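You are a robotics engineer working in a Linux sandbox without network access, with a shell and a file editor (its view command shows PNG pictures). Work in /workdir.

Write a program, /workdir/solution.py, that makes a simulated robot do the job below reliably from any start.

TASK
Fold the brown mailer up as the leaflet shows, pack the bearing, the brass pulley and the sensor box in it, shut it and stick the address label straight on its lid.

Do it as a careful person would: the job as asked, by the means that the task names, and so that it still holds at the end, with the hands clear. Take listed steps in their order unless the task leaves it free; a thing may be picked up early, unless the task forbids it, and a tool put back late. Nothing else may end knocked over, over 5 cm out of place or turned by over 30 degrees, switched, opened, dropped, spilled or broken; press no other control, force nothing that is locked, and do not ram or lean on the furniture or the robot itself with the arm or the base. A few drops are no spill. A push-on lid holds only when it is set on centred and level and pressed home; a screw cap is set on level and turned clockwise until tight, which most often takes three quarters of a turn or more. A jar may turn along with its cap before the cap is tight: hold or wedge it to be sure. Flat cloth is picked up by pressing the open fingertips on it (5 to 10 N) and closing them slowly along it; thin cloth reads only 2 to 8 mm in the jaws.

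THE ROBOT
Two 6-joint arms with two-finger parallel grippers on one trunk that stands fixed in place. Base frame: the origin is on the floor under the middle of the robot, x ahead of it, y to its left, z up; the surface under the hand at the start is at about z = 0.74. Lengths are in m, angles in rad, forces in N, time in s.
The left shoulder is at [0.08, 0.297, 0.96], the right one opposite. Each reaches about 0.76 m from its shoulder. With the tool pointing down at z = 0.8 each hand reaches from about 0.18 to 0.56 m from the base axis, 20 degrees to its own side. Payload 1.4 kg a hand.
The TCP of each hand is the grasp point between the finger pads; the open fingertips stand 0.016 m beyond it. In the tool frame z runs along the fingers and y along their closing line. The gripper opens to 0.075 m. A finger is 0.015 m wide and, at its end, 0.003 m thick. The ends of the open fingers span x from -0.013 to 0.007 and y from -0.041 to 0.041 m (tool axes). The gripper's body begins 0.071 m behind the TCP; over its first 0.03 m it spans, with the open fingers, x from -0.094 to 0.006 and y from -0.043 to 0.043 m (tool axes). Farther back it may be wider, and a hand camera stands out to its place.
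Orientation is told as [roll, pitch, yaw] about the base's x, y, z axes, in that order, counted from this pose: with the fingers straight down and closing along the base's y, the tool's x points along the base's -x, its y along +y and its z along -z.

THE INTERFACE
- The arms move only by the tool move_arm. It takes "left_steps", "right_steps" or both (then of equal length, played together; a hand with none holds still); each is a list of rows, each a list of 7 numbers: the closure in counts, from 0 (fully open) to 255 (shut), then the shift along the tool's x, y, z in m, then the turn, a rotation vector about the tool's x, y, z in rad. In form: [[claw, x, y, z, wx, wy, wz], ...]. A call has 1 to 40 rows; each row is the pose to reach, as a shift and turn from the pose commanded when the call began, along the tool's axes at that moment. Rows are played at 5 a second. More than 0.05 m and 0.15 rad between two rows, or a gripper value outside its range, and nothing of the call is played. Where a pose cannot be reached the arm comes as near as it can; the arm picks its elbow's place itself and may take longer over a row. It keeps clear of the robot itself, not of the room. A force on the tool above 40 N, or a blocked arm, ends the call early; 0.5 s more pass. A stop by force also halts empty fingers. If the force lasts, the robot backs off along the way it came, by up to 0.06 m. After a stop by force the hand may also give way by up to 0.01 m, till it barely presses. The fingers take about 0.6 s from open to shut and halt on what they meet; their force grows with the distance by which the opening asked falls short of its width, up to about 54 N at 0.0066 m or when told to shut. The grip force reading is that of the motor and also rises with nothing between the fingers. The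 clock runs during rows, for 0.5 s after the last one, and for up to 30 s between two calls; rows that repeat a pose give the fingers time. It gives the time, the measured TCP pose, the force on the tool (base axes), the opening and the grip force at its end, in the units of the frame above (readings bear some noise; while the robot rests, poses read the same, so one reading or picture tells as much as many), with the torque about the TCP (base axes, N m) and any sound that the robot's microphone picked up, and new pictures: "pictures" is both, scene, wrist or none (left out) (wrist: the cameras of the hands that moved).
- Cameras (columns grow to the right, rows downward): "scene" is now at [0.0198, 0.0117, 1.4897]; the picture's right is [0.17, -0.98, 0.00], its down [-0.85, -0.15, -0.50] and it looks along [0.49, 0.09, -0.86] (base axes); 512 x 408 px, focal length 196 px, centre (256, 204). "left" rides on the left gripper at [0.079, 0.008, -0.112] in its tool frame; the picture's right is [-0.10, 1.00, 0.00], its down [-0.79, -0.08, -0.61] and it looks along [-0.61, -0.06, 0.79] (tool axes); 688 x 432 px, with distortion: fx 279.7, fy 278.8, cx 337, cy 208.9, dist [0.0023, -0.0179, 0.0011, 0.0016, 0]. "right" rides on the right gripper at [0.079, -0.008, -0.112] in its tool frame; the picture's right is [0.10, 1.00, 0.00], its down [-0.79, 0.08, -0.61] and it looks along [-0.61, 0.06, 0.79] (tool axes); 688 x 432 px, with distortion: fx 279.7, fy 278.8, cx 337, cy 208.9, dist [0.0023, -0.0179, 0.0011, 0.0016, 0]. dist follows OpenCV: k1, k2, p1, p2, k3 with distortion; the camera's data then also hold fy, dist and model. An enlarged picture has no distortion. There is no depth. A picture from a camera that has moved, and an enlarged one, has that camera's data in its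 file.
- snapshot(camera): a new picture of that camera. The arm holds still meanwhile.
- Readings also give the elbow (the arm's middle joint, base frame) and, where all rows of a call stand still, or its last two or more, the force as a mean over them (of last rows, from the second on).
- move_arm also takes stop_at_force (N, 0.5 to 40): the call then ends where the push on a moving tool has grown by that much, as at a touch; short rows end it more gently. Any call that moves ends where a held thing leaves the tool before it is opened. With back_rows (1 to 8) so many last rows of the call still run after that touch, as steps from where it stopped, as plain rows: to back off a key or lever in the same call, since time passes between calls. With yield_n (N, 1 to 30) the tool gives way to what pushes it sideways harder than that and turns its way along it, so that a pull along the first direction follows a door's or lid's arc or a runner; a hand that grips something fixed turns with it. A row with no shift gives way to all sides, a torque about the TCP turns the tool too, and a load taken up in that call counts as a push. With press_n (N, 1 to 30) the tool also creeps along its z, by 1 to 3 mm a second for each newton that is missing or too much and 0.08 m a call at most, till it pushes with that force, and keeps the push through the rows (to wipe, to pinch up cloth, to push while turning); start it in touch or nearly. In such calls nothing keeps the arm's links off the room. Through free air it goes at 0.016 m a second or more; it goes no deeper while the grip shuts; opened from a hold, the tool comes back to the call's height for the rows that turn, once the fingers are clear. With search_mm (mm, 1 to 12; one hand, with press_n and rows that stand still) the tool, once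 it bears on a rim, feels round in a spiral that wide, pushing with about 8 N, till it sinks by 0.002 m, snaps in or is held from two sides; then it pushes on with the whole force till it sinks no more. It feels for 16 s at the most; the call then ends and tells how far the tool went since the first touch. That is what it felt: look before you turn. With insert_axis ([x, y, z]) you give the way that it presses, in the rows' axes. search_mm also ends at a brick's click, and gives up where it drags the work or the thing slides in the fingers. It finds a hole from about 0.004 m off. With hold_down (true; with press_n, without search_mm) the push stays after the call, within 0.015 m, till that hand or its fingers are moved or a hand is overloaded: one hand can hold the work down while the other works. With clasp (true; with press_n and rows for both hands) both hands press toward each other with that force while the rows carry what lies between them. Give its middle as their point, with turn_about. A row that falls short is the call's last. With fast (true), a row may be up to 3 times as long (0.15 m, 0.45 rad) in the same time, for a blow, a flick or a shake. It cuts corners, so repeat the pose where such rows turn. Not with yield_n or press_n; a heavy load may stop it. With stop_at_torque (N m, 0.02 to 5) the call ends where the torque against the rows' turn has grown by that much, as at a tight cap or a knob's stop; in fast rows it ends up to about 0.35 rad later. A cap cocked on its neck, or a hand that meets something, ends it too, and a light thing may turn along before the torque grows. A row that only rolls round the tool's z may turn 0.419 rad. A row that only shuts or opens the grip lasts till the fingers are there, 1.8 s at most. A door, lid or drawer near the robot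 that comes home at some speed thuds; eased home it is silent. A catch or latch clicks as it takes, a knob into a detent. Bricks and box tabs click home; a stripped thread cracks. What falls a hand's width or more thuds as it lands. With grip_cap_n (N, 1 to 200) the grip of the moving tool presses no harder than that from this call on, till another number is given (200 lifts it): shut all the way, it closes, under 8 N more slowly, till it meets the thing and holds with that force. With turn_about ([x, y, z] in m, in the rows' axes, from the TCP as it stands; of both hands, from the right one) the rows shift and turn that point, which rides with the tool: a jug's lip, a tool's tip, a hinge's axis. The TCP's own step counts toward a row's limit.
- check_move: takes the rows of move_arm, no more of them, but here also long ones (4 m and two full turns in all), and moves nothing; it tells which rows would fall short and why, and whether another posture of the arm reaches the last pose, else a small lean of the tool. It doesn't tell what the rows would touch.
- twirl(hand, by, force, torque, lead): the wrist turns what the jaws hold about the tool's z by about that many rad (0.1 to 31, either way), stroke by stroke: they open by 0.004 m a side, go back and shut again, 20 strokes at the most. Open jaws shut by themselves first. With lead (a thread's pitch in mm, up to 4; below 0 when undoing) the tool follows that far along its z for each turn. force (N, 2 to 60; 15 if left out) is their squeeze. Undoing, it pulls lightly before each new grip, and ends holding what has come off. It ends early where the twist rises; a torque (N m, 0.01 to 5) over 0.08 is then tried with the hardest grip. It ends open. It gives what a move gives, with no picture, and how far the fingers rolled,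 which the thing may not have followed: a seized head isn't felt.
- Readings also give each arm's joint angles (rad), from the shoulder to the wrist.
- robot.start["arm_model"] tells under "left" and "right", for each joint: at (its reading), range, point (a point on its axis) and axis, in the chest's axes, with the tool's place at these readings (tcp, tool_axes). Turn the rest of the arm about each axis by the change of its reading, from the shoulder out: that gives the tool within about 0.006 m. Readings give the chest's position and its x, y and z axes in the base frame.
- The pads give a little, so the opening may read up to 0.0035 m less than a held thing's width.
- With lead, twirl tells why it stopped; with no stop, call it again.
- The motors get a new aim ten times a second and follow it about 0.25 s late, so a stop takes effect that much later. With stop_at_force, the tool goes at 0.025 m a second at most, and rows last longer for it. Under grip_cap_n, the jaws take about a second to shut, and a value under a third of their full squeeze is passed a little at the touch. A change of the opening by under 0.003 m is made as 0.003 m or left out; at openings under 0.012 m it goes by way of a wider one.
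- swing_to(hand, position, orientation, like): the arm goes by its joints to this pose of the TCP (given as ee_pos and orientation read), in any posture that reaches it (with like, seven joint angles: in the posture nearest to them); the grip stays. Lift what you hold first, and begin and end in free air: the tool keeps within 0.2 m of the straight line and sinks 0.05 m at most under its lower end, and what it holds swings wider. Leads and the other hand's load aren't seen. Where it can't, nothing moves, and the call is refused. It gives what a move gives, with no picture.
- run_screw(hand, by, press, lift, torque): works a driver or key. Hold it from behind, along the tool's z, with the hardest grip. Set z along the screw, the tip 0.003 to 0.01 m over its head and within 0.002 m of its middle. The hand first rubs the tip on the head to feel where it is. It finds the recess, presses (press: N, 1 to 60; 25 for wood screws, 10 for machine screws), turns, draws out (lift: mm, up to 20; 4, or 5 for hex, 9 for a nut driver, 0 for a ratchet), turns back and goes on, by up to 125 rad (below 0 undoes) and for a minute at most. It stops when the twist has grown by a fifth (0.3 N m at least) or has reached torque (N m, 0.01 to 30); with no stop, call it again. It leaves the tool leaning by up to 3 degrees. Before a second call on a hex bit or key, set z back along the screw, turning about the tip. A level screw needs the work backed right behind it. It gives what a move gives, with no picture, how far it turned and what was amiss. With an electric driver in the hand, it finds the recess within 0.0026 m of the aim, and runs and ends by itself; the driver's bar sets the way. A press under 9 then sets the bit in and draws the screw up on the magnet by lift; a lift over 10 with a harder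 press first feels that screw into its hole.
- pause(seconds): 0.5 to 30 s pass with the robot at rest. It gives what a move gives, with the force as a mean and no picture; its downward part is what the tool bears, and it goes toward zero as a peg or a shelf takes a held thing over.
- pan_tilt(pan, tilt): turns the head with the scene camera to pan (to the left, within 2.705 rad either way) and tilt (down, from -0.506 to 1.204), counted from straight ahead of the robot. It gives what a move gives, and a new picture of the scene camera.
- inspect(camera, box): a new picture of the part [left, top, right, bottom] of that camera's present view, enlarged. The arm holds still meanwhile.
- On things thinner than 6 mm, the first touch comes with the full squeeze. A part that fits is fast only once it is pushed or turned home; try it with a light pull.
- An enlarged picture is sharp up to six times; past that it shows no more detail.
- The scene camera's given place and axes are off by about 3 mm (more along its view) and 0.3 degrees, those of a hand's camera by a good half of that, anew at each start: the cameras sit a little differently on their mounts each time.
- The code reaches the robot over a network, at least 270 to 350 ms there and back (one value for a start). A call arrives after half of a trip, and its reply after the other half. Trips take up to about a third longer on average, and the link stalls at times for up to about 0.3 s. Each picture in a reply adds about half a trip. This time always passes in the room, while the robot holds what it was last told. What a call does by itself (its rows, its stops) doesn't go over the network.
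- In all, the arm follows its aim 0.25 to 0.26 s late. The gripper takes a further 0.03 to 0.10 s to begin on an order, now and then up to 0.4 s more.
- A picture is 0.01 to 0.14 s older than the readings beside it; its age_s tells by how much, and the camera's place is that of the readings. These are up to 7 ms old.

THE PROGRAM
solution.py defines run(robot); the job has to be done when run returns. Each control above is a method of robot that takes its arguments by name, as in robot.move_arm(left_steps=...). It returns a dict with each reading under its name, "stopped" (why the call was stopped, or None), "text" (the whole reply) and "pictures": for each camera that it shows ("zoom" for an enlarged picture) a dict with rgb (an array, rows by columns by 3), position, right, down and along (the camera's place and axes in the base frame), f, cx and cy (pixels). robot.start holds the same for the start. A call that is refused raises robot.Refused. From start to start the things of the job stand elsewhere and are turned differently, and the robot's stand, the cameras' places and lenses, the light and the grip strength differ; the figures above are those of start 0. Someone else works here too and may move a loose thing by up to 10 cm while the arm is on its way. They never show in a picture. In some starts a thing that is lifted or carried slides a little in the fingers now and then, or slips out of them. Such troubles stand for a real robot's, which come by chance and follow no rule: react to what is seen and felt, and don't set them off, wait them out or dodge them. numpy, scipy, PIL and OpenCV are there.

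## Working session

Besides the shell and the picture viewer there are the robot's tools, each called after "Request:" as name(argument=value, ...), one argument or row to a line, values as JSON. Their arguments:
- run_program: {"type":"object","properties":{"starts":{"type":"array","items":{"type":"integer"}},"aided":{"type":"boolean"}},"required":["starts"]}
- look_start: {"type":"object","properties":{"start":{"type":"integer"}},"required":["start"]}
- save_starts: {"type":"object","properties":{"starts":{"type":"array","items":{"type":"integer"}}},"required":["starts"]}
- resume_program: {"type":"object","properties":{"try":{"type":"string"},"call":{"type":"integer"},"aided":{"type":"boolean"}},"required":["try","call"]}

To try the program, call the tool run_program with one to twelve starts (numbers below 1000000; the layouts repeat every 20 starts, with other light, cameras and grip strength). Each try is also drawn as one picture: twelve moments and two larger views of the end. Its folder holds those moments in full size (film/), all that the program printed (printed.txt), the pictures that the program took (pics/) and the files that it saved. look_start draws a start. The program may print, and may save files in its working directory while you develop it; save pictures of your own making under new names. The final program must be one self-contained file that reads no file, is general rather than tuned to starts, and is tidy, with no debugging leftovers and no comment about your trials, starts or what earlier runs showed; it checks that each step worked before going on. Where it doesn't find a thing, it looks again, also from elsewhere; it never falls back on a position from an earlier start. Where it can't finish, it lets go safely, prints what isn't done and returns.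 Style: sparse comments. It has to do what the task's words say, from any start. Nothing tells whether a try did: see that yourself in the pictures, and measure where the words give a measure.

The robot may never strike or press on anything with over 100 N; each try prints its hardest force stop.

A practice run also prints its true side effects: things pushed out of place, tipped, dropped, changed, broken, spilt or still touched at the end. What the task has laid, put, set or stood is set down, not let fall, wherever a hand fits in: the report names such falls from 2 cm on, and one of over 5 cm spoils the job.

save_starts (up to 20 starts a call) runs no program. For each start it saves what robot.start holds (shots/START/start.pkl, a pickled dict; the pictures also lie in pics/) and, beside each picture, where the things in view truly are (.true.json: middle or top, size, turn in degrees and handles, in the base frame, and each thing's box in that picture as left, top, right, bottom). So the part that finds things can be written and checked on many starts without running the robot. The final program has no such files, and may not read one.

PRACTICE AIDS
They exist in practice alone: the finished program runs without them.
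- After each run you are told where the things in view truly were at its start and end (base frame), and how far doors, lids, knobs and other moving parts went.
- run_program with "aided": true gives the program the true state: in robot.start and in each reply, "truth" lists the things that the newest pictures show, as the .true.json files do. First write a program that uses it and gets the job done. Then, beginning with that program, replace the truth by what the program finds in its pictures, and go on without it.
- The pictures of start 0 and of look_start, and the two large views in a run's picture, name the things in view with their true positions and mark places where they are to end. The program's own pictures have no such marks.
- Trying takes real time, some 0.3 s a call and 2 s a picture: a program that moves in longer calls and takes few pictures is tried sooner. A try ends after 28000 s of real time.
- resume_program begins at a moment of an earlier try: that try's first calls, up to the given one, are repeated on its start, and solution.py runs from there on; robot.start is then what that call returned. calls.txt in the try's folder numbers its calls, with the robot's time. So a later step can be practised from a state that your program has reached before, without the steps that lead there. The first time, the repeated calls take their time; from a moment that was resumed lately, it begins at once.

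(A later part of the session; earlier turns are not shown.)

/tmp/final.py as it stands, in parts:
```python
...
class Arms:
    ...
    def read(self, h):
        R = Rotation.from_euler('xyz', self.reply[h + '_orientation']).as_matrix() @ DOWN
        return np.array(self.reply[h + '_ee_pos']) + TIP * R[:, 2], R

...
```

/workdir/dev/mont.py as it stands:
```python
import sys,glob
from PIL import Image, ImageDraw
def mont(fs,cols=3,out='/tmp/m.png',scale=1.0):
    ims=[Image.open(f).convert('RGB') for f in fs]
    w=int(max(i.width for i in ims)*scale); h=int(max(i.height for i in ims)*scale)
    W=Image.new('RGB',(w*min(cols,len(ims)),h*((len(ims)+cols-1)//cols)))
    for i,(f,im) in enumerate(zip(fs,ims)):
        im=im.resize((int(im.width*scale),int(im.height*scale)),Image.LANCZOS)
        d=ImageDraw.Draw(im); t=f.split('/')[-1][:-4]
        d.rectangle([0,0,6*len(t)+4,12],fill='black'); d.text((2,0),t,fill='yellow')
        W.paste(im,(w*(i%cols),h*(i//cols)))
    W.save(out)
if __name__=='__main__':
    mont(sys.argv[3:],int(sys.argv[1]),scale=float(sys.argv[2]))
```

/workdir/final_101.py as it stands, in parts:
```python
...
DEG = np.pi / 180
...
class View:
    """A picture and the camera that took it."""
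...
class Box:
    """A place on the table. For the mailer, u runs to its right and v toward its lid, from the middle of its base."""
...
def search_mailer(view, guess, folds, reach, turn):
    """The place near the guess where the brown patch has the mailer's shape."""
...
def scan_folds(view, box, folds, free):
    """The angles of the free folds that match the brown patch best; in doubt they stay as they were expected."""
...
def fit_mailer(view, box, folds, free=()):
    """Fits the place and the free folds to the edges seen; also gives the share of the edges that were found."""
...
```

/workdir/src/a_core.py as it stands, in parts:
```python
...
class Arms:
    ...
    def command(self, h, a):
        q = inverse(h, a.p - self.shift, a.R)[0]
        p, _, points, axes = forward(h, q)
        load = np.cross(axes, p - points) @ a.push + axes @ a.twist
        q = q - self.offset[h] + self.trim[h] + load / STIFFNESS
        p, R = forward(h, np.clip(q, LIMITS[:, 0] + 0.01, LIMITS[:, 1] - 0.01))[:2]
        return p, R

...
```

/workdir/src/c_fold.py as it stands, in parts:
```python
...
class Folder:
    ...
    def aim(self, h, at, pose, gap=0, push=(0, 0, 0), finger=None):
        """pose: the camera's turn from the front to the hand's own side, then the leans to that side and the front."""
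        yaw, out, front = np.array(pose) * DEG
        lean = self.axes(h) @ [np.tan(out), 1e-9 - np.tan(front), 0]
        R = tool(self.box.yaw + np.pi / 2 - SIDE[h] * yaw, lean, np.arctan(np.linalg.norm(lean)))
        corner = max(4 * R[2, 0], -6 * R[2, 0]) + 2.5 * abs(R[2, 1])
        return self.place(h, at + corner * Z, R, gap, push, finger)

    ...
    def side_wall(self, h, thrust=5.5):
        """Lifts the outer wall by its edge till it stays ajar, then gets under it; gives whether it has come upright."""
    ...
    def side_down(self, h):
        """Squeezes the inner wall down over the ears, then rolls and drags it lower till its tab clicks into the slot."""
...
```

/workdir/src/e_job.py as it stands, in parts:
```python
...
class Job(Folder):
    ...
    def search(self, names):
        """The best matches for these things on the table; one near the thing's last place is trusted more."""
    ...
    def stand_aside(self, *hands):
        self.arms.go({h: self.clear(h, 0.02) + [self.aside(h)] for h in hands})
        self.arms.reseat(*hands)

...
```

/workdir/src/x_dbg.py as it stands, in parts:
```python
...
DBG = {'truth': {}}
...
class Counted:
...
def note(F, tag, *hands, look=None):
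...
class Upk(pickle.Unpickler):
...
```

```bash
cd /workdir && cp final_101.py solution.py && ./lg 102_ '' 200 | awk '/^##/{p=0;print} /== ears1/{p=1} p' | cut -c1-190
```

```text
## 102_start180
== ears1: call 140 sim 397 real 853
142 [406] edge: r(161 -26 9) e(-5 1 -3) g70 F(5 1 -2) l(62 -58 29) e(3 5 0) g3 F(1 -2 19)
143 [409] top bent: r(65 -29 39) e(-9 -2 -2) g70 F(1 0 0)
145 look (416 88 -90) seen 0.72 err(-1 1 0.1) right top=-1 | fw=85 lbe=-10 rfe=90 rlw=-2.7
147 [422] edge: r(161 -29 9) e(-5 -1 -4) g70 F(5 1 -1) l(62 -59 29) e(3 5 0) g3 F(1 -2 18)
148 [426] top bent: r(65 -31 38) e(-8 -4 -4) g70 F(2 -1 1)
150 look (416 88 -90) seen 0.71 err(-2 1 0.3) right top=1 | fw=85 lbe=-10 rfe=90 rlw=-2.7 rwt=2.1
152 [438] edge: r(161 -26 10) e(-4 1 -3) g70 F(4 1 -1) l(62 -59 29) e(3 5 0) g3 F(1 -1 18)
153 [442] top bent: r(75 -26 38) e(2 1 -4) g70 F(3 -1 1)
155 look (416 88 -90) seen 0.68 err(-2 1 0.4) right top=64 | fw=85 lbe=-10 rfe=90 riw=4.2 rlw=-2.7 rwt=64
156 [450] landed: r(139 -25 23) e(1 -1 0) g74 F(1 1 4)
158 [453] low: r(126 -25 25) e(-2 -1 0) g74 F(1 -1 0)
159 [456] side ajar: r(79 -27 70) e(-14 -3 3) g74 F(1 1 -2)
160 [460] side up: r(58 -24 64) e(-3 0 2) g74 F(7 -1 2)
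162 [467] stroke 0: r(79 -21 16) e(-6 -1 -5) g20 F(-1 1 1)
163 [469] stroke 1: r(90 -28 9) e(-5 -8 -12) g19 F(3 -1 13) CLICK
167 look (416 89 -89) seen 0.80 err(-2 1 -0.0) right outer=86 back=88 lid=1 | fw=87 lbe=-10 rfe=89 riw=96 rlw=-2.7 row=90 rwt=84
== side1: call 168 sim 479 real 1160
## 102_start200
== ears1: call 110 sim 310 real 666
112 [318] edge: r(161 -29 10) e(-5 -2 -2) g70 F(5 0 0) l(60 -58 26) e(3 0 -3) g3 F(1 -1 18)
113 [322] top bent: r(65 -30 38) e(-8 -3 -3) g70 F(1 0 0)
115 look (411 89 -90) seen 0.72 err(1 -1 -0.5) right top=-1 | fw=86 lbe=-10 rfe=89
117 [334] edge: r(160 -27 10) e(-5 0 -3) g70 F(6 0 -2) l(60 -58 26) e(4 0 -3) g3 F(2 -2 18)
118 [337] top bent: r(70 -27 41) e(-3 0 -1) g70 F(2 0 2)
120 look (411 89 -90) seen 0.68 err(0 -1 -0.3) right top=64 | fw=86 lbe=-10 rfe=89 riw=2.3 rwt=65
121 [345] landed: r(139 -27 23) e(2 -3 0) g73 F(2 -2 8)
123 [348] low: r(124 -27 26) e(-3 -3 0) g73 F(1 0 0)
124 [352] side ajar: r(77 -19 78) e(-16 5 10) g73 F(2 0 0)
125 [356] side up: r(57 -22 60) e(-4 2 -2) g73 F(6 0 1)
127 [362] stroke 0: r(77 -19 16) e(-8 1 -5) g20 F(-1 1 2)
128 [365] stroke 1: r(88 -25 11) e(-7 -5 -11) g19 F(1 -1 13)
!! stopped in row 8 (right hand): the held thing left the tool; the commanded pose is now the 7 of 8 []
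130 [369] stroke 2: r(84 -28 4) e(-1 -8 -17) g9 F(-2 0 -1)
135 look (410 89 -90) seen 0.83 err(1 -1 -0.2) right outer=87 back=88 lid=1 | bw=88 fw=88 lbe=-10 row=90 rwt=85
== side1: call 136 sim 379 real 888
## 102_start220
== ears1: call 109 sim 316 real 667
111 [324] edge: r(162 -25 12) e(-4 2 -1) g70 F(4 -1 -1) l(58 -56 27) e(2 -2 -2) g3 F(1 -2 18)
112 [328] top bent: r(66 -28 42) e(-8 -1 0) g70 F(2 -1 1)
114 look (407 89 -90) seen 0.70 err(-3 -3 -0.0) right top=20 | fw=86 lbe=-11 rfe=90 rwt=22
115 [338] top bent: r(78 -23 40) e(5 4 -2) g70 F(3 -2 1)
117 look (407 89 -90) seen 0.69 err(-3 -3 0.1) right top=61 | fw=86 lbe=-11 rfe=90 riw=2.9 rwt=61
118 [346] landed: r(142 -26 24) e(5 -2 0) g73 F(1 -2 5)
120 [349] low: r(127 -23 27) e(-1 1 1) g73 F(1 -1 1)
121 [352] side ajar: r(80 -20 79) e(-13 4 10) g73 F(2 1 0)
122 [356] side up: r(58 -22 66) e(-2 2 3) g73 F(6 -1 -1)
124 [362] stroke 0: r(81 -20 21) e(-4 0 0) g15 F(1 0 4)
125 [364] stroke 1: r(89 -27 16) e(-6 -7 -6) g17 F(2 -1 14)
!! stopped in row 7 (right hand): the held thing left the tool; the commanded pose is now the 6 of 8 []
127 [369] stroke 2: r(85 -27 7) e(0 -7 -14) g9 F(-2 0 -1)
132 look (406 89 -90) seen 0.81 err(-3 -3 0.4) right outer=87 back=88 lid=-0 | bw=88 fw=88 lbe=-11 rfe=89 row=90 rwt=82
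== side1: call 133 sim 378 real 872
```

```bash
cd /workdir && python3 - <<'E'
import glob,re
rows=[]
for f in sorted(glob.glob('runs/*/log.txt')):
    n=int(f.split('/')[1][:3])
    if n<85: continue
    L=open(f).read().split('\n')
    for i,l in enumerate(L):
        m=re.search(r'side ajar: (\w)\((.*?)\) e\((.*?)\) g\d+ F\((.*?)\)',l)
        if m:
            e=[int(x) for x in m[3].split()]
            ups=[];res=''
            for k in L[i+1:i+30]:
                u=re.search(r'side up: \w\((.*?)\) e\((.*?)\)',k)
                if u: ups.append(u[2])
                u=re.search(r'stroke 0: \w\((.*?)\) e\((.*?)\) g(\d+)',k)
                if u: ups.append('g'+u[3])
                if ' look ' in k:
                    t=dict(re.findall(r'(\w+)=(-?[\d.]+)',k.split('|')[1]))
                    res=' '.join('%s=%s'%(q,t.get(m[1]+q,'-')) for q in('ow','wt','iw')); break
            rows.append((e[0],f.split('/')[1],m[1],m[3],m[4],ups,res))
rows.sort()
print(len(rows))
import collections
print(sorted(collections.Counter(r[0] for r in rows).items()))
for r in rows:
    if r[0]<=-15: print(*r[1:])
E
```

```text
140
[(-25, 1), (-24, 1), (-23, 3), (-22, 3), (-20, 2), (-19, 5), (-18, 5), (-17, 3), (-16, 5), (-15, 7), (-14, 9), (-13, 15), (-12, 11), (-11, 18), (-10, 22), (-9, 16), (-8, 6), (-7, 5), (-6, 2), (13, 1)]
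097_start184 r -25 -2 18 1 1 -1 ['-24 -5 20', '-24 -5 21', '-24 -6 20'] ow=- wt=- iw=-
097_start184 r -24 2 18 2 -3 -2 ['-23 -1 21', '-22 0 22', '-21 0 20'] ow=- wt=- iw=-
097_start180 r -23 -4 16 0 0 -2 ['-19 -1 16', '-18 -3 15', '-19 -3 16'] ow=- wt=26 iw=-
097_start180 r -23 -5 10 0 0 0 ['-18 -1 12', '-17 -2 10'] ow=- wt=23 iw=-
097_start184 r -23 -3 10 0 0 -1 ['-18 -5 11'] ow=- wt=49 iw=-
095_start156 r -22 4 17 1 0 1 ['-3 2 9', 'g21'] ow=89 wt=86 iw=-
097_start180 r -22 -3 10 -1 0 -1 ['-16 -2 9'] ow=- wt=26 iw=-
097_start180 r -22 -3 11 0 1 0 ['-17 0 13', '-18 0 13', '-18 0 14'] ow=- wt=26 iw=-
097_start180 r -20 -3 8 0 -1 -2 ['-15 -1 9'] ow=- wt=34 iw=-
097_start180 r -20 2 13 1 0 -1 ['-19 0 16', '-20 1 17', '-20 2 18'] ow=- wt=49 iw=-
093_start116 r -19 -3 10 2 0 -2 ['-4 1 5', 'g9'] ow=90 wt=85 iw=-
094_start143 r -19 -2 11 1 -1 -2 ['-1 3 3', 'g24'] ow=50 wt=2.4 iw=-
097_start170 r -19 2 14 -1 0 -1 ['-18 2 18', '-19 2 18', '-19 2 18'] ow=- wt=51 iw=-
097_start173 r -19 3 13 2 0 0 ['-2 2 7', 'g14'] ow=- wt=82 iw=-
100_start208 r -19 2 9 2 0 0 ['-4 0 -1', 'g18'] ow=90 wt=82 iw=-
093_start110 r -18 3 13 0 1 -2 ['-2 3 8', 'g10'] ow=90 wt=80 iw=-
093_start116 r -18 1 12 4 -2 0 ['-4 3 12', '-5 5 12', '-4 5 10'] ow=46 wt=57 iw=-
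094_start140 r -18 2 11 1 -1 0 ['-2 0 3', 'g22'] ow=90 wt=85 iw=-
094_start143 r -18 -2 9 1 0 -1 ['-1 5 1', 'g21'] ow=51 wt=2.6 iw=-
094_start143 r -18 -5 12 1 0 -1 ['-7 -1 8', 'g3'] ow=51 wt=19 iw=-
093_start104 r -17 3 13 2 1 -1 ['-3 4 11', '-3 5 11', '-3 5 8', 'g10'] ow=89 wt=89 iw=-
094_start133 r -17 3 12 2 1 -1 ['-4 2 5', 'g10'] ow=- wt=84 iw=-
094_start144 r -17 2 11 2 -1 0 ['-3 2 5', 'g9'] ow=90 wt=81 iw=-
094_start143 r -16 0 9 1 0 -1 ['-1 3 3', 'g9'] ow=51 wt=2.8 iw=-
095_start149 l -16 -5 7 1 0 0 ['-8 -1 6', 'g4'] ow=- wt=- iw=2.4
095_start149 l -16 -6 8 2 -1 0 ['-11 -3 5', 'g5'] ow=- wt=- iw=2.4
100_start216 r -16 3 11 2 0 -1 ['-2 2 7', 'g20'] ow=90 wt=84 iw=-
102_start200 r -16 5 10 2 0 0 ['-4 2 -2', 'g20'] ow=90 wt=85 iw=-
094_start131 r -15 -5 4 1 0 -1 ['0 0 -1', 'g9'] ow=90 wt=73 iw=-
094_start138 r -15 -3 7 0 0 0 ['-2 2 2', 'g9'] ow=90 wt=90 iw=-
095_start147 r -15 0 5 0 2 -2 ['-3 0 2', 'g13'] ow=- wt=82 iw=-
095_start149 l -15 -6 7 1 0 0 ['-9 -3 4', 'g6'] ow=- wt=- iw=2.5
095_start159 r -15 1 7 1 0 -1 ['33 8 -15', '-5 0 3', 'g10'] ow=90 wt=82 iw=-
097_start184 r -15 -4 3 1 0 -3 ['-2 1 2', 'g12'] ow=90 wt=80 iw=-
099_start180 r -15 -1 4 2 0 -2 ['-3 1 0', 'g19'] ow=90 wt=84 iw=95
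```

```bash
cd /workdir && for d in runs/101_start*; do echo -n "$(basename $d): "; python3 - $d <<'E'
import sys
L=[l.split() for l in open(sys.argv[1]+'/calls.txt') if l[0].isdigit()]
t=[float(l[1]) for l in L]; n=[l[3] for l in L]
d=[0]+[b-a for a,b in zip(t,t[1:])]
o=[]
for i in range(3,len(L)-3):
    if 1.5<d[i-3]<2.1 and d[i-2]<1.5 and 3.1<d[i-1]<3.7 and 3.8<d[i]<5.5 and n[i]=='move_arm': o.append('%s:%.1f'%(L[i][0],d[i]))
    elif 1.5<d[i-2]<2.1 and 3.1<d[i-1]<3.7 and 3.8<d[i]<5.5 and n[i]=='move_arm' and d[i-3]>4.5: o.append('%s:%.1f'%(L[i][0],d[i]))
print(len(L),' '.join(o))
E
done; sed -n '/^class Arms/,$p' src/a_core.py | head -150
```

```text
101_start220: 183 116:4.9 128:4.1 140:5.0 151:4.2 162:4.9 173:4.3
101_start221: 313 123:4.1 156:4.2
101_start224: 353 160:5.0 197:4.3
101_start226: 341 143:4.2 179:4.1
101_start229: 325 119:4.1 154:4.1
101_start230: 349 157:4.1 195:4.1
101_start231: 326 132:4.2 170:4.2
101_start232: 338 141:4.2 179:4.1
101_start233: 316 118:4.9 158:4.4
101_start235: 314 124:4.2 164:4.1
101_start237: 330 136:4.2 174:4.2
101_start238: 333 138:4.1 178:4.2
class Arms:
    """Moves the soft arms in true coordinates, allowing for joint errors and joint springs."""

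    def __init__(self, robot):
        self.robot = robot
        self.reply = robot.start
        self.offset = {h: np.zeros(6) for h in HANDS}
        self.trim = {h: np.zeros(6) for h in HANDS}
        self.shift = np.zeros(3)
        self.sent, self.aim = {}, {}
        self.clicked, self.unsure = False, set()
        for h in HANDS:
            self.resync(h, self.gap(h))

    def read(self, h):
        R = Rotation.from_euler('xyz', self.reply[h + '_orientation']).as_matrix() @ DOWN
        return np.array(self.reply[h + '_ee_pos']) + TIP * R[:, 2], R

    def joints(self, h):
        return inverse(h, *self.read(h))[0]

    def pose(self, h):
        p, R = forward(h, self.joints(h) + self.offset[h])[:2]
        return p + self.shift, R

    def gap(self, h):
        return self.reply[h + '_finger_gap']

    def force(self, h):
        return np.array(self.reply[h + '_ft_force'])

    def resync(self, h, gap):
        self.sent[h] = self.read(h)
        self.aim[h] = Aim(*self.pose(h), gap)
        self.trim[h] = np.zeros(6)

    def command(self, h, a):
        q = inverse(h, a.p - self.shift, a.R)[0]
        p, _, points, axes = forward(h, q)
        load = np.cross(axes, p - points) @ a.push + axes @ a.twist
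        q = q - self.offset[h] + self.trim[h] + load / STIFFNESS
        p, R = forward(h, np.clip(q, LIMITS[:, 0] + 0.01, LIMITS[:, 1] - 0.01))[:2]
        return p, R

    def reseat(self, *hands):
        """Rows count from the last command, which a call cut short leaves in doubt; a swing in free air fixes it anew."""
        for h in self.unsure & set(hands):
            self.trim[h] = np.zeros(6)
            p, R = self.command(h, self.aim[h])
            with contextlib.suppress(self.robot.Refused):
                self.reply = self.robot.swing_to(hand=h, position=(p - TIP * R[:, 2]).tolist(),
                                                 orientation=Rotation.from_matrix(R @ DOWN).as_euler('xyz').tolist())
                self.sent[h] = p, R
                self.unsure.remove(h)

    def count(self, h, a, b, step, turn):
        was, now = self.command(h, a), self.command(h, b)
        n = max(np.linalg.norm(b.p - a.p) / step, np.linalg.norm(now[0] - was[0]) / 0.04,
                np.linalg.norm(rotvec(was[1].T @ now[1])) / turn, np.linalg.norm(b.push - a.push) / 5)
        return max(1, int(np.ceil(n - 1e-6)))

    def plan(self, ways, step, turn):
        """Rows for each hand; ways with equally many aims keep in step."""
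        legs = {h: list(zip([self.aim[h]] + way[:-1], way)) for h, way in ways.items()}
        counts = {h: [self.count(h, a, b, step, turn) for a, b in legs[h]] for h in ways}
        if len(set(map(len, ways.values()))) == 1:
            counts = dict.fromkeys(ways, np.max(list(counts.values()), 0))
        rows = {h: [] for h in ways}
        for h in ways:
            p, R = self.sent[h]
            for (a, b), n in zip(legs[h], counts[h]):
                for k in range(1, n + 1):
                    c = a.toward(b, k / n)
                    q, Q = self.command(h, c)
                    spin = rotvec(R.T @ Q)
                    far = np.linalg.norm(q - p) + TIP * np.linalg.norm(spin)
                    m = int(max(far / 0.048, np.linalg.norm(spin) / 0.145)) + 1
                    rows[h] += [(c, p + (q - p) * j / m, R @ rot(spin * j / m)) for j in range(1, m + 1)]
                    p, R = q, Q
        return rows

    def steps(self, h, rows):
        p, R = self.sent[h]
        return [[int(round(255 * np.clip(1 - a.gap / OPEN, 0, 1)))] + (R.T @ (q - TIP * Q[:, 2] - p) + TIP * Z).tolist() + rotvec(R.T @ Q).tolist()
                for a, q, Q in rows]

    def blocked(self, h, way):
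        """Asks the robot whether its own body is in the way of these aims."""
        rows = self.plan({h: way}, 0.047, 0.143)[h]
        with contextlib.suppress(self.robot.Refused):
            return 'would meet' in self.robot.check_move(**{h + '_steps': self.steps(h, rows[::-1 - len(rows) // 40][::-1])})['text']
        return False

    def play(self, rows, pictures, options):
        """Sends the rows; returns how many of them were played before a stop, or None if there was none."""
        n = max(map(len, rows.values()))
        for r in rows.values():
            r += r[-1:] * (n - len(r))
        for i in range(0, n, 40):
            steps = {h + '_steps': self.steps(h, r[i:i + 40]) for h, r in rows.items()}
            self.reply = self.robot.move_arm(pictures=pictures if i + 40 >= n else 'none', **steps, **options)
            self.clicked |= 'click' in self.reply['text']
            stop, short = self.reply['stopped'], re.search(r'row (\d+): the arm would meet', self.reply['text'])
            row = re.search(r'row (\d+)', stop or '')
            last = min(n, i + (int(row[1]) if row else int(short[1]) - 1 if short else 40)) - 1
            if last >= 0:
                for h, r in rows.items():
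                    self.aim[h], self.sent[h] = r[last][0], r[last][1:]
            if stop or 'short by' in self.reply['text']:
                self.unsure.update(HANDS)
                print('!!', (stop or '')[:90], last, 'of', n, [l[:5] + l[56:220] for l in self.reply['text'].split('\n') if 'short by' in l])  #DBG
            if stop or short:
                return last
        return None

    def go(self, ways, step=0.035, turn=0.135, pictures='none', resume=2, **options):
        """Plays a list of aims for each hand given; after a stop the pushes are taken up again, a little eased."""
        rows = self.plan(ways, step, turn)
        done = self.play(rows, pictures, options)
        if not self.reply['stopped']:
            return done is None
        hit = [h for h in HANDS if h + ' hand' in self.reply['stopped']]
        was = dict(self.aim)
        for h in HANDS:
            self.resync(h, was[h].gap)
        if not resume:
            return False

        def eased(h, a):
            return a.but(push=a.push * 0.8) if h in hit and np.linalg.norm(a.push) > 9 else a

        again = {h: [was[h].but(push=was[h].push / 5), eased(h, was[h])] for h in HANDS if h in ways or was[h].push.any()}
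        for h in again:
            again[h] += [eased(h, a) for a, _, _ in rows[h][done:]] if h in ways else again[h][-1:] * (max(map(len, rows.values())) - done)
        return self.go(again, step, turn, pictures, resume - 1, **options)

    def settle(self, *hands, within=1.2 * MM, tries=2, **options):
        """Trims away the lag that friction leaves in free air."""
        for _ in range(tries):
            off = [h for h in hands if np.linalg.norm(self.pose(h)[0] - self.aim[h].p) > within]
            if not off:
                return
            for h in off:
                a = self.aim[h]
                lag = inverse(h, a.p - self.shift, a.R)[0] - self.offset[h] - self.joints(h)
                self.trim[h] = np.clip(self.trim[h] + lag, -0.025, 0.025)
            self.go({h: [self.aim[h]] for h in off}, **options)
```

```bash
cd /workdir && ./lg 094_start143 '' 400 | awk '/== ears1/{p=1} p' | cut -c1-170 | head -70; ./lg 093_start116 '' 400 | awk '/== ears1/{p=1} p' | cut -c1-170 | head -36
```

```text
== ears1: call 105 sim 316 real 768
107 [324] edge: r(162 -26 9) e(-3 2 -4) g70 F(5 -1 -1) l(60 -57 27) e(3 -2 -3) g3 F(1 -1 18)
108 [328] top bent: r(72 -28 40) e(-2 -1 -3) g70 F(3 -2 0)
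110 look (407 69 -90) seen 0.70 err(5 1 -0.2) right top=10 | fw=86 lbe=-10 rfe=90 rwt=16
112 [340] edge: r(141 -21 19) e(-24 6 7) g70 F(1 1 2) l(60 -57 27) e(3 -2 -2) g3 F(1 -1 17)
114 [348] edge: r(140 -21 18) e(-26 7 5) g70 F(2 0 -2) l(60 -57 27) e(3 -2 -2) g3 F(-1 0 17)
116 [355] edge: r(133 -17 22) e(-33 10 9) g70 F(2 -1 0) l(60 -57 27) e(3 -1 -2) g3 F(1 -1 18)
118 [362] edge: r(134 -18 22) e(-32 9 9) g70 F(0 0 2) l(60 -57 27) e(3 -1 -2) g3 F(0 0 18)
120 [369] edge: r(136 -21 19) e(-30 6 7) g70 F(2 -1 0) l(60 -57 27) e(3 -1 -2) g3 F(0 0 18)
121 [373] top bent: r(100 -26 38) e(26 1 -5) g70 F(5 -2 2)
123 look (409 70 -89) seen 0.59 err(6 1 0.0) right top=26 | fw=86 lbe=-10 rfe=90 riw=2.9 rwt=21
125 [386] edge: r(144 -24 17) e(-21 3 3) g70 F(1 -2 -3) l(60 -57 27) e(3 -1 -2) g3 F(-1 -1 16)
126 [389] top bent: r(96 -26 39) e(22 1 -5) g70 F(5 0 2)
128 look (409 70 -89) seen 0.57 err(6 0 0.0) right top=30 | fw=86 lbe=-10 rfe=90 riw=3.1 rwt=21
!! stopped in row 4 (right hand): the force on the tool passed its limit at 40 N (the reading 3 of 12 []
132 [403] side ajar: r(74 -29 83) e(-18 -5 12) g73 F(1 0 -1)
133 [408] side up: r(54 -25 74) e(-7 -1 8) g73 F(4 -1 1)
135 [413] stroke 0: r(78 -19 54) e(-7 1 32) g3 F(3 -4 20)
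140 look (411 79 -88) seen 0.68 err(6 1 -0.4) right outer=50 back=78 lid=1 | bw=79 fw=87 lbe=-10 row=51 rwt=19
143 [430] side ajar: r(74 -26 83) e(-19 -2 11) g75 F(1 -1 -2)
144 [435] side up: r(59 -21 69) e(-1 3 3) g75 F(6 -1 1)
146 [441] stroke 0: r(82 -20 29) e(-3 0 7) g24 F(0 0 8)
147 [443] stroke 1: r(93 -23 26) e(-2 -3 4) g20 F(0 -2 16)
148 [446] stroke 2: r(93 -22 28) e(8 -2 6) g19 F(2 -2 12)
149 [449] stroke 3: r(91 -24 31) e(-1 -4 9) g9 F(0 -1 17)
150 [451] stroke 4: r(87 -21 33) e(2 -1 11) g6 F(0 0 14)
151 [456] stroke 5: r(81 -25 34) e(0 -4 -7) g24 F(4 -1 2)
152 [461] stroke 6: r(87 -23 32) e(2 -3 11) g5 F(1 -3 9)
156 look (412 79 -88) seen 0.67 err(5 0 -0.2) right outer=50 back=78 lid=1 | fw=87 lbe=-10 row=50 rwt=2.4
159 [477] side ajar: r(74 -26 80) e(-18 -2 9) g75 F(1 0 -1)
160 [481] side up: r(59 -19 68) e(-1 5 1) g75 F(5 -1 -2)
162 [487] stroke 0: r(80 -17 32) e(-5 3 11) g21 F(1 -1 9)
163 [490] stroke 1: r(93 -20 29) e(-2 0 6) g18 F(-1 0 18)
164 [492] stroke 2: r(92 -19 31) e(7 1 9) g17 F(2 -1 13)
165 [495] stroke 3: r(92 -21 33) e(0 -1 10) g9 F(0 -2 18)
166 [497] stroke 4: r(87 -18 34) e(2 2 13) g6 F(1 -1 14)
167 [502] stroke 5: r(81 -24 34) e(0 -3 -7) g24 F(1 2 3)
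168 [507] stroke 6: r(87 -23 33) e(2 -3 11) g5 F(2 -3 11)
169 [510] stroke 7: r(91 -24 30) e(-4 -4 8) g12 F(2 -8 20)
!! stopped in row 8 (right hand): the held thing left the tool; the commanded pose is now the 7 of 8 []
171 [515] stroke 8: r(88 -22 32) e(3 -2 10) g6 F(5 -8 14)
172 [517] stroke 9: r(92 -25 31) e(0 -5 9) g9 F(1 -3 17)
173 [520] stroke 10: r(88 -22 33) e(3 -2 11) g6 F(0 -3 14)
174 [525] stroke 11: r(82 -28 34) e(2 -6 -7) g23 F(2 0 0)
175 [530] stroke 12: r(87 -27 31) e(2 -7 9) g6 F(0 -1 10)
176 [532] stroke 13: r(90 -29 29) e(-5 -9 6) g12 F(0 -4 19)
177 [535] stroke 14: r(87 -26 31) e(2 -6 9) g6 F(0 -2 14)
178 [538] stroke 15: r(91 -28 29) e(-1 -8 7) g9 F(1 -2 17)
179 [540] stroke 16: r(86 -25 31) e(1 -5 9) g6 F(1 -2 13)
!! stopped in row 23 (right hand): the held thing left the tool; the commanded pose is now th 22 of 23 []
181 [549] stroke 17: r(82 -30 33) e(1 -8 -8) g24 F(1 0 0)
182 [553] stroke 18: r(86 -27 31) e(1 -7 9) g5 F(0 -1 10)
187 look (413 80 -88) seen 0.64 err(6 0 -0.1) right outer=51 back=77 lid=1 | fw=87 lbe=-10 row=51 rwt=2.6
190 [571] side ajar: r(77 -24 80) e(-16 0 9) g75 F(1 0 -1)
191 [575] side up: r(59 -21 69) e(-1 3 3) g75 F(4 0 1)
193 [580] stroke 0: r(86 -19 35) e(1 1 13) g9 F(0 -2 10)
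194 [583] stroke 1: r(90 -22 32) e(-5 -2 10) g11 F(0 -2 19)
195 [585] stroke 2: r(87 -20 34) e(2 0 13) g6 F(0 -1 12)
196 [588] stroke 3: r(92 -23 33) e(0 -3 10) g8 F(0 -2 18)
197 [590] stroke 4: r(86 -20 34) e(1 0 13) g6 F(5 -3 12)
198 [596] stroke 5: r(83 -24 36) e(2 -3 -6) g23 F(3 -1 2)
199 [600] stroke 6: r(87 -23 33) e(2 -3 12) g5 F(1 -3 10)
203 look (411 80 -88) seen 0.67 err(5 1 0.0) right outer=51 back=77 lid=1 | fw=87 lbe=-10 row=51 rwt=2.8
FAILED a side wall does not latch
== ears1: call 193 sim 548 real 1504
195 [557] edge: r(159 -28 15) e(-7 0 1) g71 F(5 0 -1) l(59 -58 28) e(1 2 -1) g2 F(1 0 16)
196 [560] top bent: r(72 -29 44) e(-2 -2 0) g70 F(4 -2 1) fw=86 rbe=84 rfe=90 rwt=10
199 look (392 187 -90) seen 0.66 err(6 3 0.1) right top=4 | bw=80 fw=86 lbe=-10 rwt=10
201 [574] edge: r(156 -28 18) e(-10 -1 3) g71 F(8 -2 0) l(59 -58 28) e(1 2 -1) g2 F(1 0 14)
202 [577] top bent: r(79 -26 46) e(5 2 2) g70 F(2 -1 2) fw=86 rbe=84 rfe=89 riw=10 row=3.2 rwt=114
205 look (392 188 -90) seen 0.67 err(5 4 0.1) right top=55 | fw=86 lbe=-10 rfe=89 rwt=60
208 [589] side ajar: r(74 -24 85) e(-18 1 12) g74 F(4 -2 0) fw=86 rbe=85 rfe=89 row=71 rwt=62
210 [594] side up: r(56 -22 80) e(-4 3 12) g74 F(7 -2 3) fw=85 rbe=94 rfe=103 row=91 rwt=58
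212 [598] side up: r(56 -20 81) e(-5 5 12) g74 F(7 -2 3) fw=85 rbe=95 rfe=105 row=91 rwt=58
214 [603] side up: r(56 -19 78) e(-4 5 10) g74 F(4 -1 2) fw=85 rbe=93 rfe=98 row=91 rwt=58
217 look (392 189 -90) seen 0.72 err(5 4 -0.0) right outer=46 back=78 lid=2 | fw=86 lbe=-10 row=46 rwt=57
220 [617] side ajar: r(74 -27 82) e(-19 -3 10) g75 F(2 0 -2) fw=86 rbe=85 rfe=90 row=74 rwt=60
222 [622] side up: r(57 -23 73) e(-4 1 5) g75 F(5 -1 1) fw=86 rbe=93 rfe=93 row=91 rwt=58
225 [628] stroke 0: r(83 -21 17) e(-2 -1 -6) g9 F(5 -3 2) bw=81 fw=86 rbe=90 rfe=90 riw=110 row=90 rwt=70
227 [631] stroke 1: r(66 -14 35) e(-29 6 11) g18 F(-1 1 17)
!! stopped in row 8 (right hand): the held thing left the tool; the commanded pose is now the 7 of 8 []
229 [636] stroke 2: r(85 -22 10) e(0 -2 -13) g9 F(-4 3 4)
230 [638] stroke 3: r(88 -25 15) e(-4 -5 -8) g12 F(2 -1 13) CLICK
235 look (391 189 -91) seen 0.65 err(6 5 0.3) right outer=80 back=88 lid=2 | bw=88 fw=87 lbe=-10 row=90 rwt=85
== side1: call 236 sim 649 real 1874
238 look (388 189 -91) seen 0.78 err(6 4 -0.0) back=88 lid=1 | rfe=89 riw=94 row=90 rwt=85
241 look (404 99 -90) seen 0.49 err(6 6 -0.6) back=88 lid=1 | bw=88 fw=88 rbe=89 rfe=89 riw=94 row=90 rwt=86
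== swap: call 242 sim 666 real 1921
244 [672] ear over: l(90 20 20) e(4 2 -2) g0 F(1 -1 1)
245 [674] ear free: l(145 21 67) e(1 -4 -5) g0 F(-1 -1 -2)
247 [681] ear over: l(54 -48 15) e(2 -14 -4) g0 F(0 1 1)
248 [683] ear free: l(140 -23 62) e(2 -3 -5) g0 F(-1 -1 -2)
250 [689] ear over: l(53 42 27) e(1 5 4) g0 F(0 -2 0)
251 [691] ear free: l(139 19 69) e(1 -3 -5) g0 F(-1 0 -2)
254 look (404 96 -90) seen 0.56 err(6 6 -0.7) back=88 lid=0 left wing=-0 | bw=89 fw=89 rbe=89 rfe=89 riw=94 row=90 rwt=87
== ears2: call 255 sim 698 real 2029
257 [706] edge: l(160 -28 15) e(-6 -1 0) g70 F(4 0 0) r(89 -21 28) e(-2 -2 -1) g9 F(-2 0 12)
258 [710] top bent: l(77 -27 47) e(3 0 1) g70 F(2 0 2) lbe=90 lfe=88 liw=10 lwt=118 rbe=89 rfe=89 riw=94 row=90 rwt=87
261 look (403 95 -90) seen 0.53 err(5 6 -0.5) left top=57 | bw=89 fw=89 rbe=89 rfe=89 riw=94 row=90 rwt=87
264 [722] side ajar: l(85 -27 73) e(-7 -3 0) g73 F(4 0 0) lbe=90 lfe=88 low=57 lwt=63 rbe=89 rfe=89 riw=94 row=90 rwt=87
```

```bash
cd /workdir && grep -h -E "(side ajar|side up|stroke 0):.*=" runs/*/log.txt | tail -50 | cut -c1-170; grep -n "outer\|'top'\|inner" src/b_see.py | head -20
```

```text
208 [589] side ajar: r(74 -24 85) e(-18 1 12) g74 F(4 -2 0) fw=86 rbe=85 rfe=89 row=71 rwt=62
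210 [594] side up: r(56 -22 80) e(-4 3 12) g74 F(7 -2 3) fw=85 rbe=94 rfe=103 row=91 rwt=58
212 [598] side up: r(56 -20 81) e(-5 5 12) g74 F(7 -2 3) fw=85 rbe=95 rfe=105 row=91 rwt=58
214 [603] side up: r(56 -19 78) e(-4 5 10) g74 F(4 -1 2) fw=85 rbe=93 rfe=98 row=91 rwt=58
220 [617] side ajar: r(74 -27 82) e(-19 -3 10) g75 F(2 0 -2) fw=86 rbe=85 rfe=90 row=74 rwt=60
222 [622] side up: r(57 -23 73) e(-4 1 5) g75 F(5 -1 1) fw=86 rbe=93 rfe=93 row=91 rwt=58
225 [628] stroke 0: r(83 -21 17) e(-2 -1 -6) g9 F(5 -3 2) bw=81 fw=86 rbe=90 rfe=90 riw=110 row=90 rwt=70
264 [722] side ajar: l(85 -27 73) e(-7 -3 0) g73 F(4 0 0) lbe=90 lfe=88 low=57 lwt=63 rbe=89 rfe=89 riw=94 row=90 rwt=87
266 [727] side up: l(56 -24 70) e(-4 0 1) g73 F(2 0 0) lbe=90 lfe=90 low=90 lwt=62 rbe=90 rfe=90 riw=93 row=90 rwt=87
269 [733] stroke 0: l(76 -19 21) e(-9 1 -2) g22 F(-1 -1 2) lbe=89 lfe=89 liw=61 low=89 lwt=98 rbe=90 rfe=90 riw=93 row=90 rwt=87
228 [589] side ajar: r(81 -22 80) e(-12 2 10) g72 F(2 0 0) fw=86 rbe=84 rfe=90 riw=8 rlw=-3.8 row=59 rwt=79
230 [593] side up: r(58 -23 70) e(-2 1 4) g73 F(5 0 2) fw=86 rbe=91 rfe=93 riw=8 rlw=-3.8 row=91 rwt=56
233 [599] stroke 0: r(80 -19 19) e(-5 1 -1) g17 F(-1 0 3) bw=82 fw=86 rbe=89 rfe=90 riw=85 row=89 rwt=82
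267 [682] side ajar: l(80 -26 77) e(-12 -2 5) g73 F(2 0 0) lbe=91 lfe=87 low=64 lwt=64 rbe=90 rfe=90 riw=97 row=90 rwt=84
269 [686] side up: l(57 -23 70) e(-4 1 2) g74 F(5 -2 1) lbe=91 lfe=90 low=90 lwt=62 rbe=90 rfe=90 riw=96 row=90 rwt=84
272 [692] stroke 0: l(77 -17 23) e(-8 3 0) g22 F(-1 1 2) lbe=89 lfe=89 liw=62 low=89 lwt=98 rbe=90 rfe=90 riw=96 row=90 rwt=84
262 [687] side ajar: r(84 -23 79) e(-9 1 5) g73 F(3 0 1) fw=87 rbe=84 rfe=89 riw=2.2 row=52 rwt=100
265 [693] side up: r(49 -29 78) e(-11 -5 9) g73 F(2 -2 0) fw=91 rbe=86 rfe=89 riw=2.0 row=79 rwt=63
267 [697] side up: r(47 -25 83) e(-13 -1 13) g73 F(2 0 0) fw=91 rbe=87 rfe=89 riw=2.5 row=83 rwt=64
269 [701] side up: r(46 -24 84) e(-15 0 14) g73 F(2 -1 1) fw=91 rbe=88 rfe=89 riw=2.4 row=85 rwt=64
276 [716] side ajar: r(78 -29 76) e(-14 -5 2) g74 F(0 -1 -1) fw=91 rbe=84 rfe=89 riw=2.4 row=71 rwt=64
278 [721] side up: r(60 -22 70) e(-1 3 0) g75 F(5 0 1) fw=91 rbe=96 rfe=90 riw=2.4 row=90 rwt=60
281 [726] stroke 0: r(82 -17 24) e(-3 3 -1) g18 F(0 0 3) bw=77 fw=91 rbe=89 rfe=89 riw=110 row=89 rwt=56
329 [849] side ajar: l(83 -25 79) e(-9 -1 4) g74 F(1 0 0) lfe=88 low=65 lwt=67 rbe=90 rfe=90 riw=90 row=90 rwt=90
331 [854] side up: l(59 -23 70) e(-1 1 0) g74 F(5 -3 0) lbe=90 lfe=90 low=90 lwt=65 rbe=90 rfe=90 riw=90 row=90 rwt=91
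334 [859] stroke 0: l(79 -18 25) e(-6 2 0) g23 F(-1 1 2) lbe=89 lfe=89 liw=60 low=90 lwt=98 rbe=90 rfe=90 riw=90 row=90 rwt=91
191 [536] side ajar: r(78 -24 78) e(-14 0 7) g75 F(2 -1 -1) fw=87 rbe=86 rfe=90 riw=2.0 rlw=-2.6 row=70 rwt=61
193 [541] side up: r(58 -20 73) e(-2 4 6) g75 F(5 -1 0) fw=87 rbe=93 rfe=92 riw=2.0 rlw=-2.6 row=90 rwt=58
196 [547] stroke 0: r(82 -17 23) e(-3 3 1) g12 F(2 0 4) fw=87 rbe=91 rfe=90 riw=105 rlw=-2.6 row=90 rwt=70
234 [640] side ajar: l(82 -25 78) e(-11 -1 5) g74 F(1 0 -1) lfe=88 low=62 lwt=66 rbe=90 rfe=90 riw=100 row=90 rwt=81
236 [645] side up: l(57 -23 72) e(-4 1 2) g75 F(3 0 0) lbe=90 lfe=90 low=90 lwt=64 rbe=90 rfe=90 riw=99 row=90 rwt=81
239 [651] stroke 0: l(77 -19 23) e(-8 1 0) g23 F(-2 0 3) lbe=89 lfe=89 liw=60 low=90 lwt=98 rbe=90 rfe=90 riw=99 row=90 rwt=81
215 [557] side ajar: r(83 -24 77) e(-10 0 7) g74 F(3 0 0) fw=86 rbe=84 rfe=91 riw=2.8 rlw=-2.1 row=55 rwt=96
217 [562] side up: r(58 -22 70) e(-2 2 3) g74 F(5 -1 1) fw=86 rbe=94 rfe=95 riw=2.8 rlw=-2.1 row=91 rwt=66
220 [568] stroke 0: r(81 -17 21) e(-4 3 0) g17 F(-1 0 2) bw=82 fw=86 rbe=89 rfe=90 riw=88 row=89 rwt=80
253 [651] side ajar: l(82 -23 77) e(-10 1 6) g74 F(3 0 2) lfe=88 low=58 lwt=85 rbe=90 rfe=90 riw=96 row=90 rwt=84
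255 [656] side up: l(57 -23 68) e(-3 1 1) g74 F(4 0 0) lbe=91 lfe=90 low=90 lwt=64 rbe=90 rfe=90 riw=96 row=90 rwt=85
258 [662] stroke 0: l(77 -18 21) e(-8 2 0) g22 F(0 0 3) lbe=89 lfe=89 liw=61 low=89 lwt=98 rbe=90 rfe=90 riw=96 row=90 rwt=85
233 [598] side ajar: r(82 -26 76) e(-10 -2 5) g74 F(3 1 -1) fw=88 rbe=81 rfe=86 riw=3.5 row=64 rwt=66
235 [603] side up: r(58 -21 71) e(-2 3 3) g75 F(5 0 1) fw=89 rbe=95 rfe=91 riw=3.5 row=90 rwt=60
238 [608] stroke 0: r(80 -16 24) e(-5 4 2) g15 F(3 -2 6) bw=78 fw=88 rbe=89 rfe=89 riw=109 row=89 rwt=61
281 [715] side ajar: l(82 -24 78) e(-10 0 6) g73 F(3 0 0) lfe=90 low=55 lwt=92 rbe=90 rfe=90 riw=96 row=90 rwt=84
283 [719] side up: l(58 -24 68) e(-3 1 -1) g73 F(5 1 0) lbe=90 lfe=90 low=90 lwt=62 rbe=90 rfe=90 riw=96 row=90 rwt=84
286 [725] stroke 0: l(76 -20 20) e(-9 0 -2) g22 F(-1 0 2) lbe=89 lfe=89 liw=61 low=89 lwt=98 rbe=90 rfe=90 riw=96 row=90 rwt=84
168 [497] side ajar: l(80 -25 78) e(-12 -1 5) g75 F(2 -1 0) lbe=90 lfe=90 liw=7 low=17 rbe=90 rfe=90 riw=86 row=90 rwt=95
170 [502] side up: l(60 -25 66) e(-1 -1 -1) g75 F(5 -1 1) lbe=90 lfe=90 liw=3.0 low=90 lwt=65 rbe=90 rfe=90 riw=86 row=90 rwt=95
162 [465] side ajar: r(80 -22 77) e(-13 2 10) g73 F(2 0 0) fw=86 rbe=84 rfe=91 rlw=-2.4 row=67 rwt=66
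164 [470] side up: r(57 -24 67) e(-3 0 4) g73 F(6 -1 0) fw=85 rbe=92 rfe=92 rlw=-2.4 row=90 rwt=63
161 [459] side ajar: r(77 -25 71) e(-15 -1 4) g73 F(2 0 -2) fw=87 rbe=84 rfe=91 riw=5 rlw=-2.4 row=69 rwt=61
163 [464] side up: r(58 -23 63) e(-3 1 0) g74 F(7 -1 2) fw=86 rbe=90 rfe=91 riw=5 rlw=-2.4 row=90 rwt=60
123:    'outer': ('base', -Y, 88.3, [(88.3, -53.6), (141.5, -53.6), (141.5, 53.6), (88.3, 53.6)]),
124:    'top': ('outer', -Y, 141.5, [(141.5, -49.5), (148, -49.2), (148, 49.2), (141.5, 49.5)]),
125:    'inner': ('top', -Y, 148, [(148, -49.2), (200.5, -46.2), (200.5, 46.2), (148, 49.2)])}
```

```bash
cd /workdir && cat > /tmp/fit220.py <<'E'
import json, sys, glob, numpy as np
from PIL import Image
import final_101 as S
from final_101 import *
def load(f):
    j=json.load(open(f[:-4]+'.json')); j['rgb']=np.array(Image.open(f).convert('RGB')); return View(j)
base={'front':88,'back':80,'lid':0,'right front ear':88,'right back ear':88,'right wing':0}
for f in sys.argv[1:]:
    v=load(f); out=[]
    for top,inner in ((60,2),(20,45),(3,60)):
        folds={**base,'right top':top,'right inner':inner}
        box=search_mailer(v,Box((0.41,0.09),-90*DEG),folds,0.05,10)
        fo=scan_folds(v,box,folds,['right top'])
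        b,fo,seen=fit_mailer(v,box,fo,['right top'])
        out.append('inner=%d: top %.0f seen %.3f'%(inner,fo['right top'],seen))
    print(f.split('/')[1],f.split('/')[-1],np.round(b.centre[:2],3),' | '.join(out))
E
ls runs/102_start220/pics | grep png | tail -8 | tr '\n' ' '; PYTHONPATH=/workdir python3 /tmp/fit220.py runs/101_start220/pics/{138,142}_zoom.png $(ls runs/102_start220/pics/*zoom.png | tail -3 | head -2)
```

```text
114_zoom.png 119_zoom.png 133_zoom.png 139_zoom.png 146_zoom.png 149_zoom.png 166_zoom.png 168_scene.png Traceback (most recent call last):
  File "/tmp/fit220.py", line 3, in <module>
    import final_101 as S
  File "/workdir/final_101.py", line 7, in <module>
    import cv2
ModuleNotFoundError: No module named 'cv2'
```

```bash
cd /workdir && python3 /tmp/fit220.py runs/101_start220/pics/{138,142}_zoom.png runs/102_start220/pics/{146,149}_zoom.png; python3 dev/mont.py 3 1.2 runs/101_start220/pics/142_zoom.png runs/102_start220/pics/149_zoom.png runs/101_start220/pics/154_zoom.png
```

```text
101_start220 138_zoom.png [0.406 0.089] inner=2: top 18 seen 0.710 | inner=45: top -21 seen 0.699 | inner=60: top -33 seen 0.650
101_start220 142_zoom.png [0.407 0.089] inner=2: top 61 seen 0.692 | inner=45: top 21 seen 0.657 | inner=60: top 6 seen 0.653
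102_start220 146_zoom.png [0.408 0.089] inner=2: top 20 seen 0.589 | inner=45: top -21 seen 0.533 | inner=60: top -34 seen 0.482
102_start220 149_zoom.png [0.408 0.089] inner=2: top 61 seen 0.580 | inner=45: top 21 seen 0.535 | inner=60: top 6 seen 0.524
```

View /tmp/m.png

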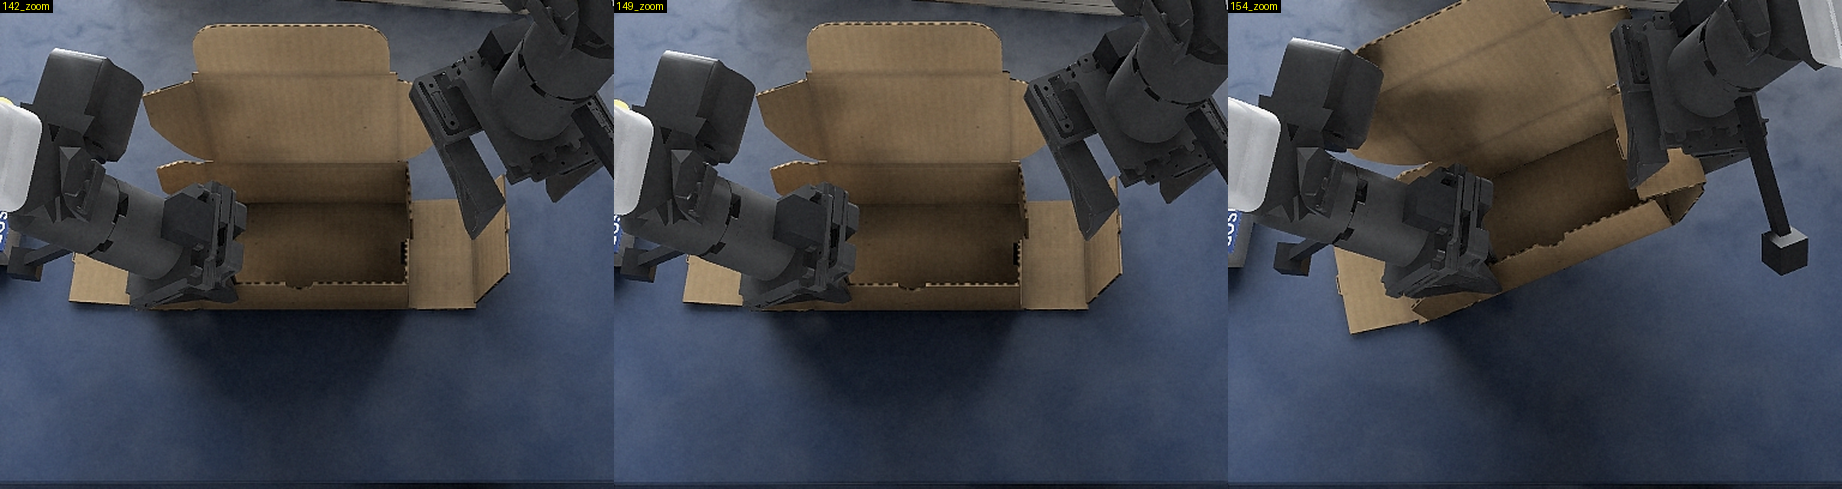

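```bash
cd /workdir && cat > dev/res220.py <<'E'


PEEK = ('side ajar', 'side up', 'stroke 0', 'away')


def run(robot):
    robot = DBG['robot'] = Counted(robot)
    _, done, robot.n, F = Upk(open('/workdir/runs/102_start220/state_ears1.pkl', 'rb')).load()
    A, h = F.arms, 'right'
    A.reply = robot.start
    F.box = Box((0.407, 0.089), F.box.yaw)
    F.folds.update({'right top': 61, 'right inner': 2})
    F.rise[h] = 0.0
    left = [3]

    def dry(ways, *a, **k):
        for hand, way in ways.items():
            A.aim[hand], A.sent[hand] = way[-1], A.command(hand, way[-1])
        left[0] -= 1
        if not left[0]:
            del A.go, A.settle, F.touched

    A.go, A.settle = dry, lambda *a, **k: None
    F.touched = lambda h: F.rise.update({h: F.rise[h] - 0.003})
    F.raise_top = lambda h: F.__dict__.pop('raise_top')
    try:
        TEST(F, h)
    except Failed as e:
        print('FAILED', e)
    except Exception:
        print(traceback.format_exc()[-900:])
    robot.pan_tilt(pan=2.5, tilt=-0.5)
E
cat > /tmp/t1.py <<'E'


def TEST(F, h):
    ok = F.side_wall(h)
    print('side_wall', ok)
    if ok: print('side_down', F.side_down(h))
    F.note('away', h, look=(85, 0))
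    F.stand_aside(h)
    F.note('away', h, look=(85, 0))
E
cat src/a_core.py src/b_see.py src/c_fold.py src/d_pack.py src/e_job.py src/x_dbg.py dev/res220.py /tmp/t1.py > solution.py; python3 -m py_compile solution.py
```

```text
(no output)
```

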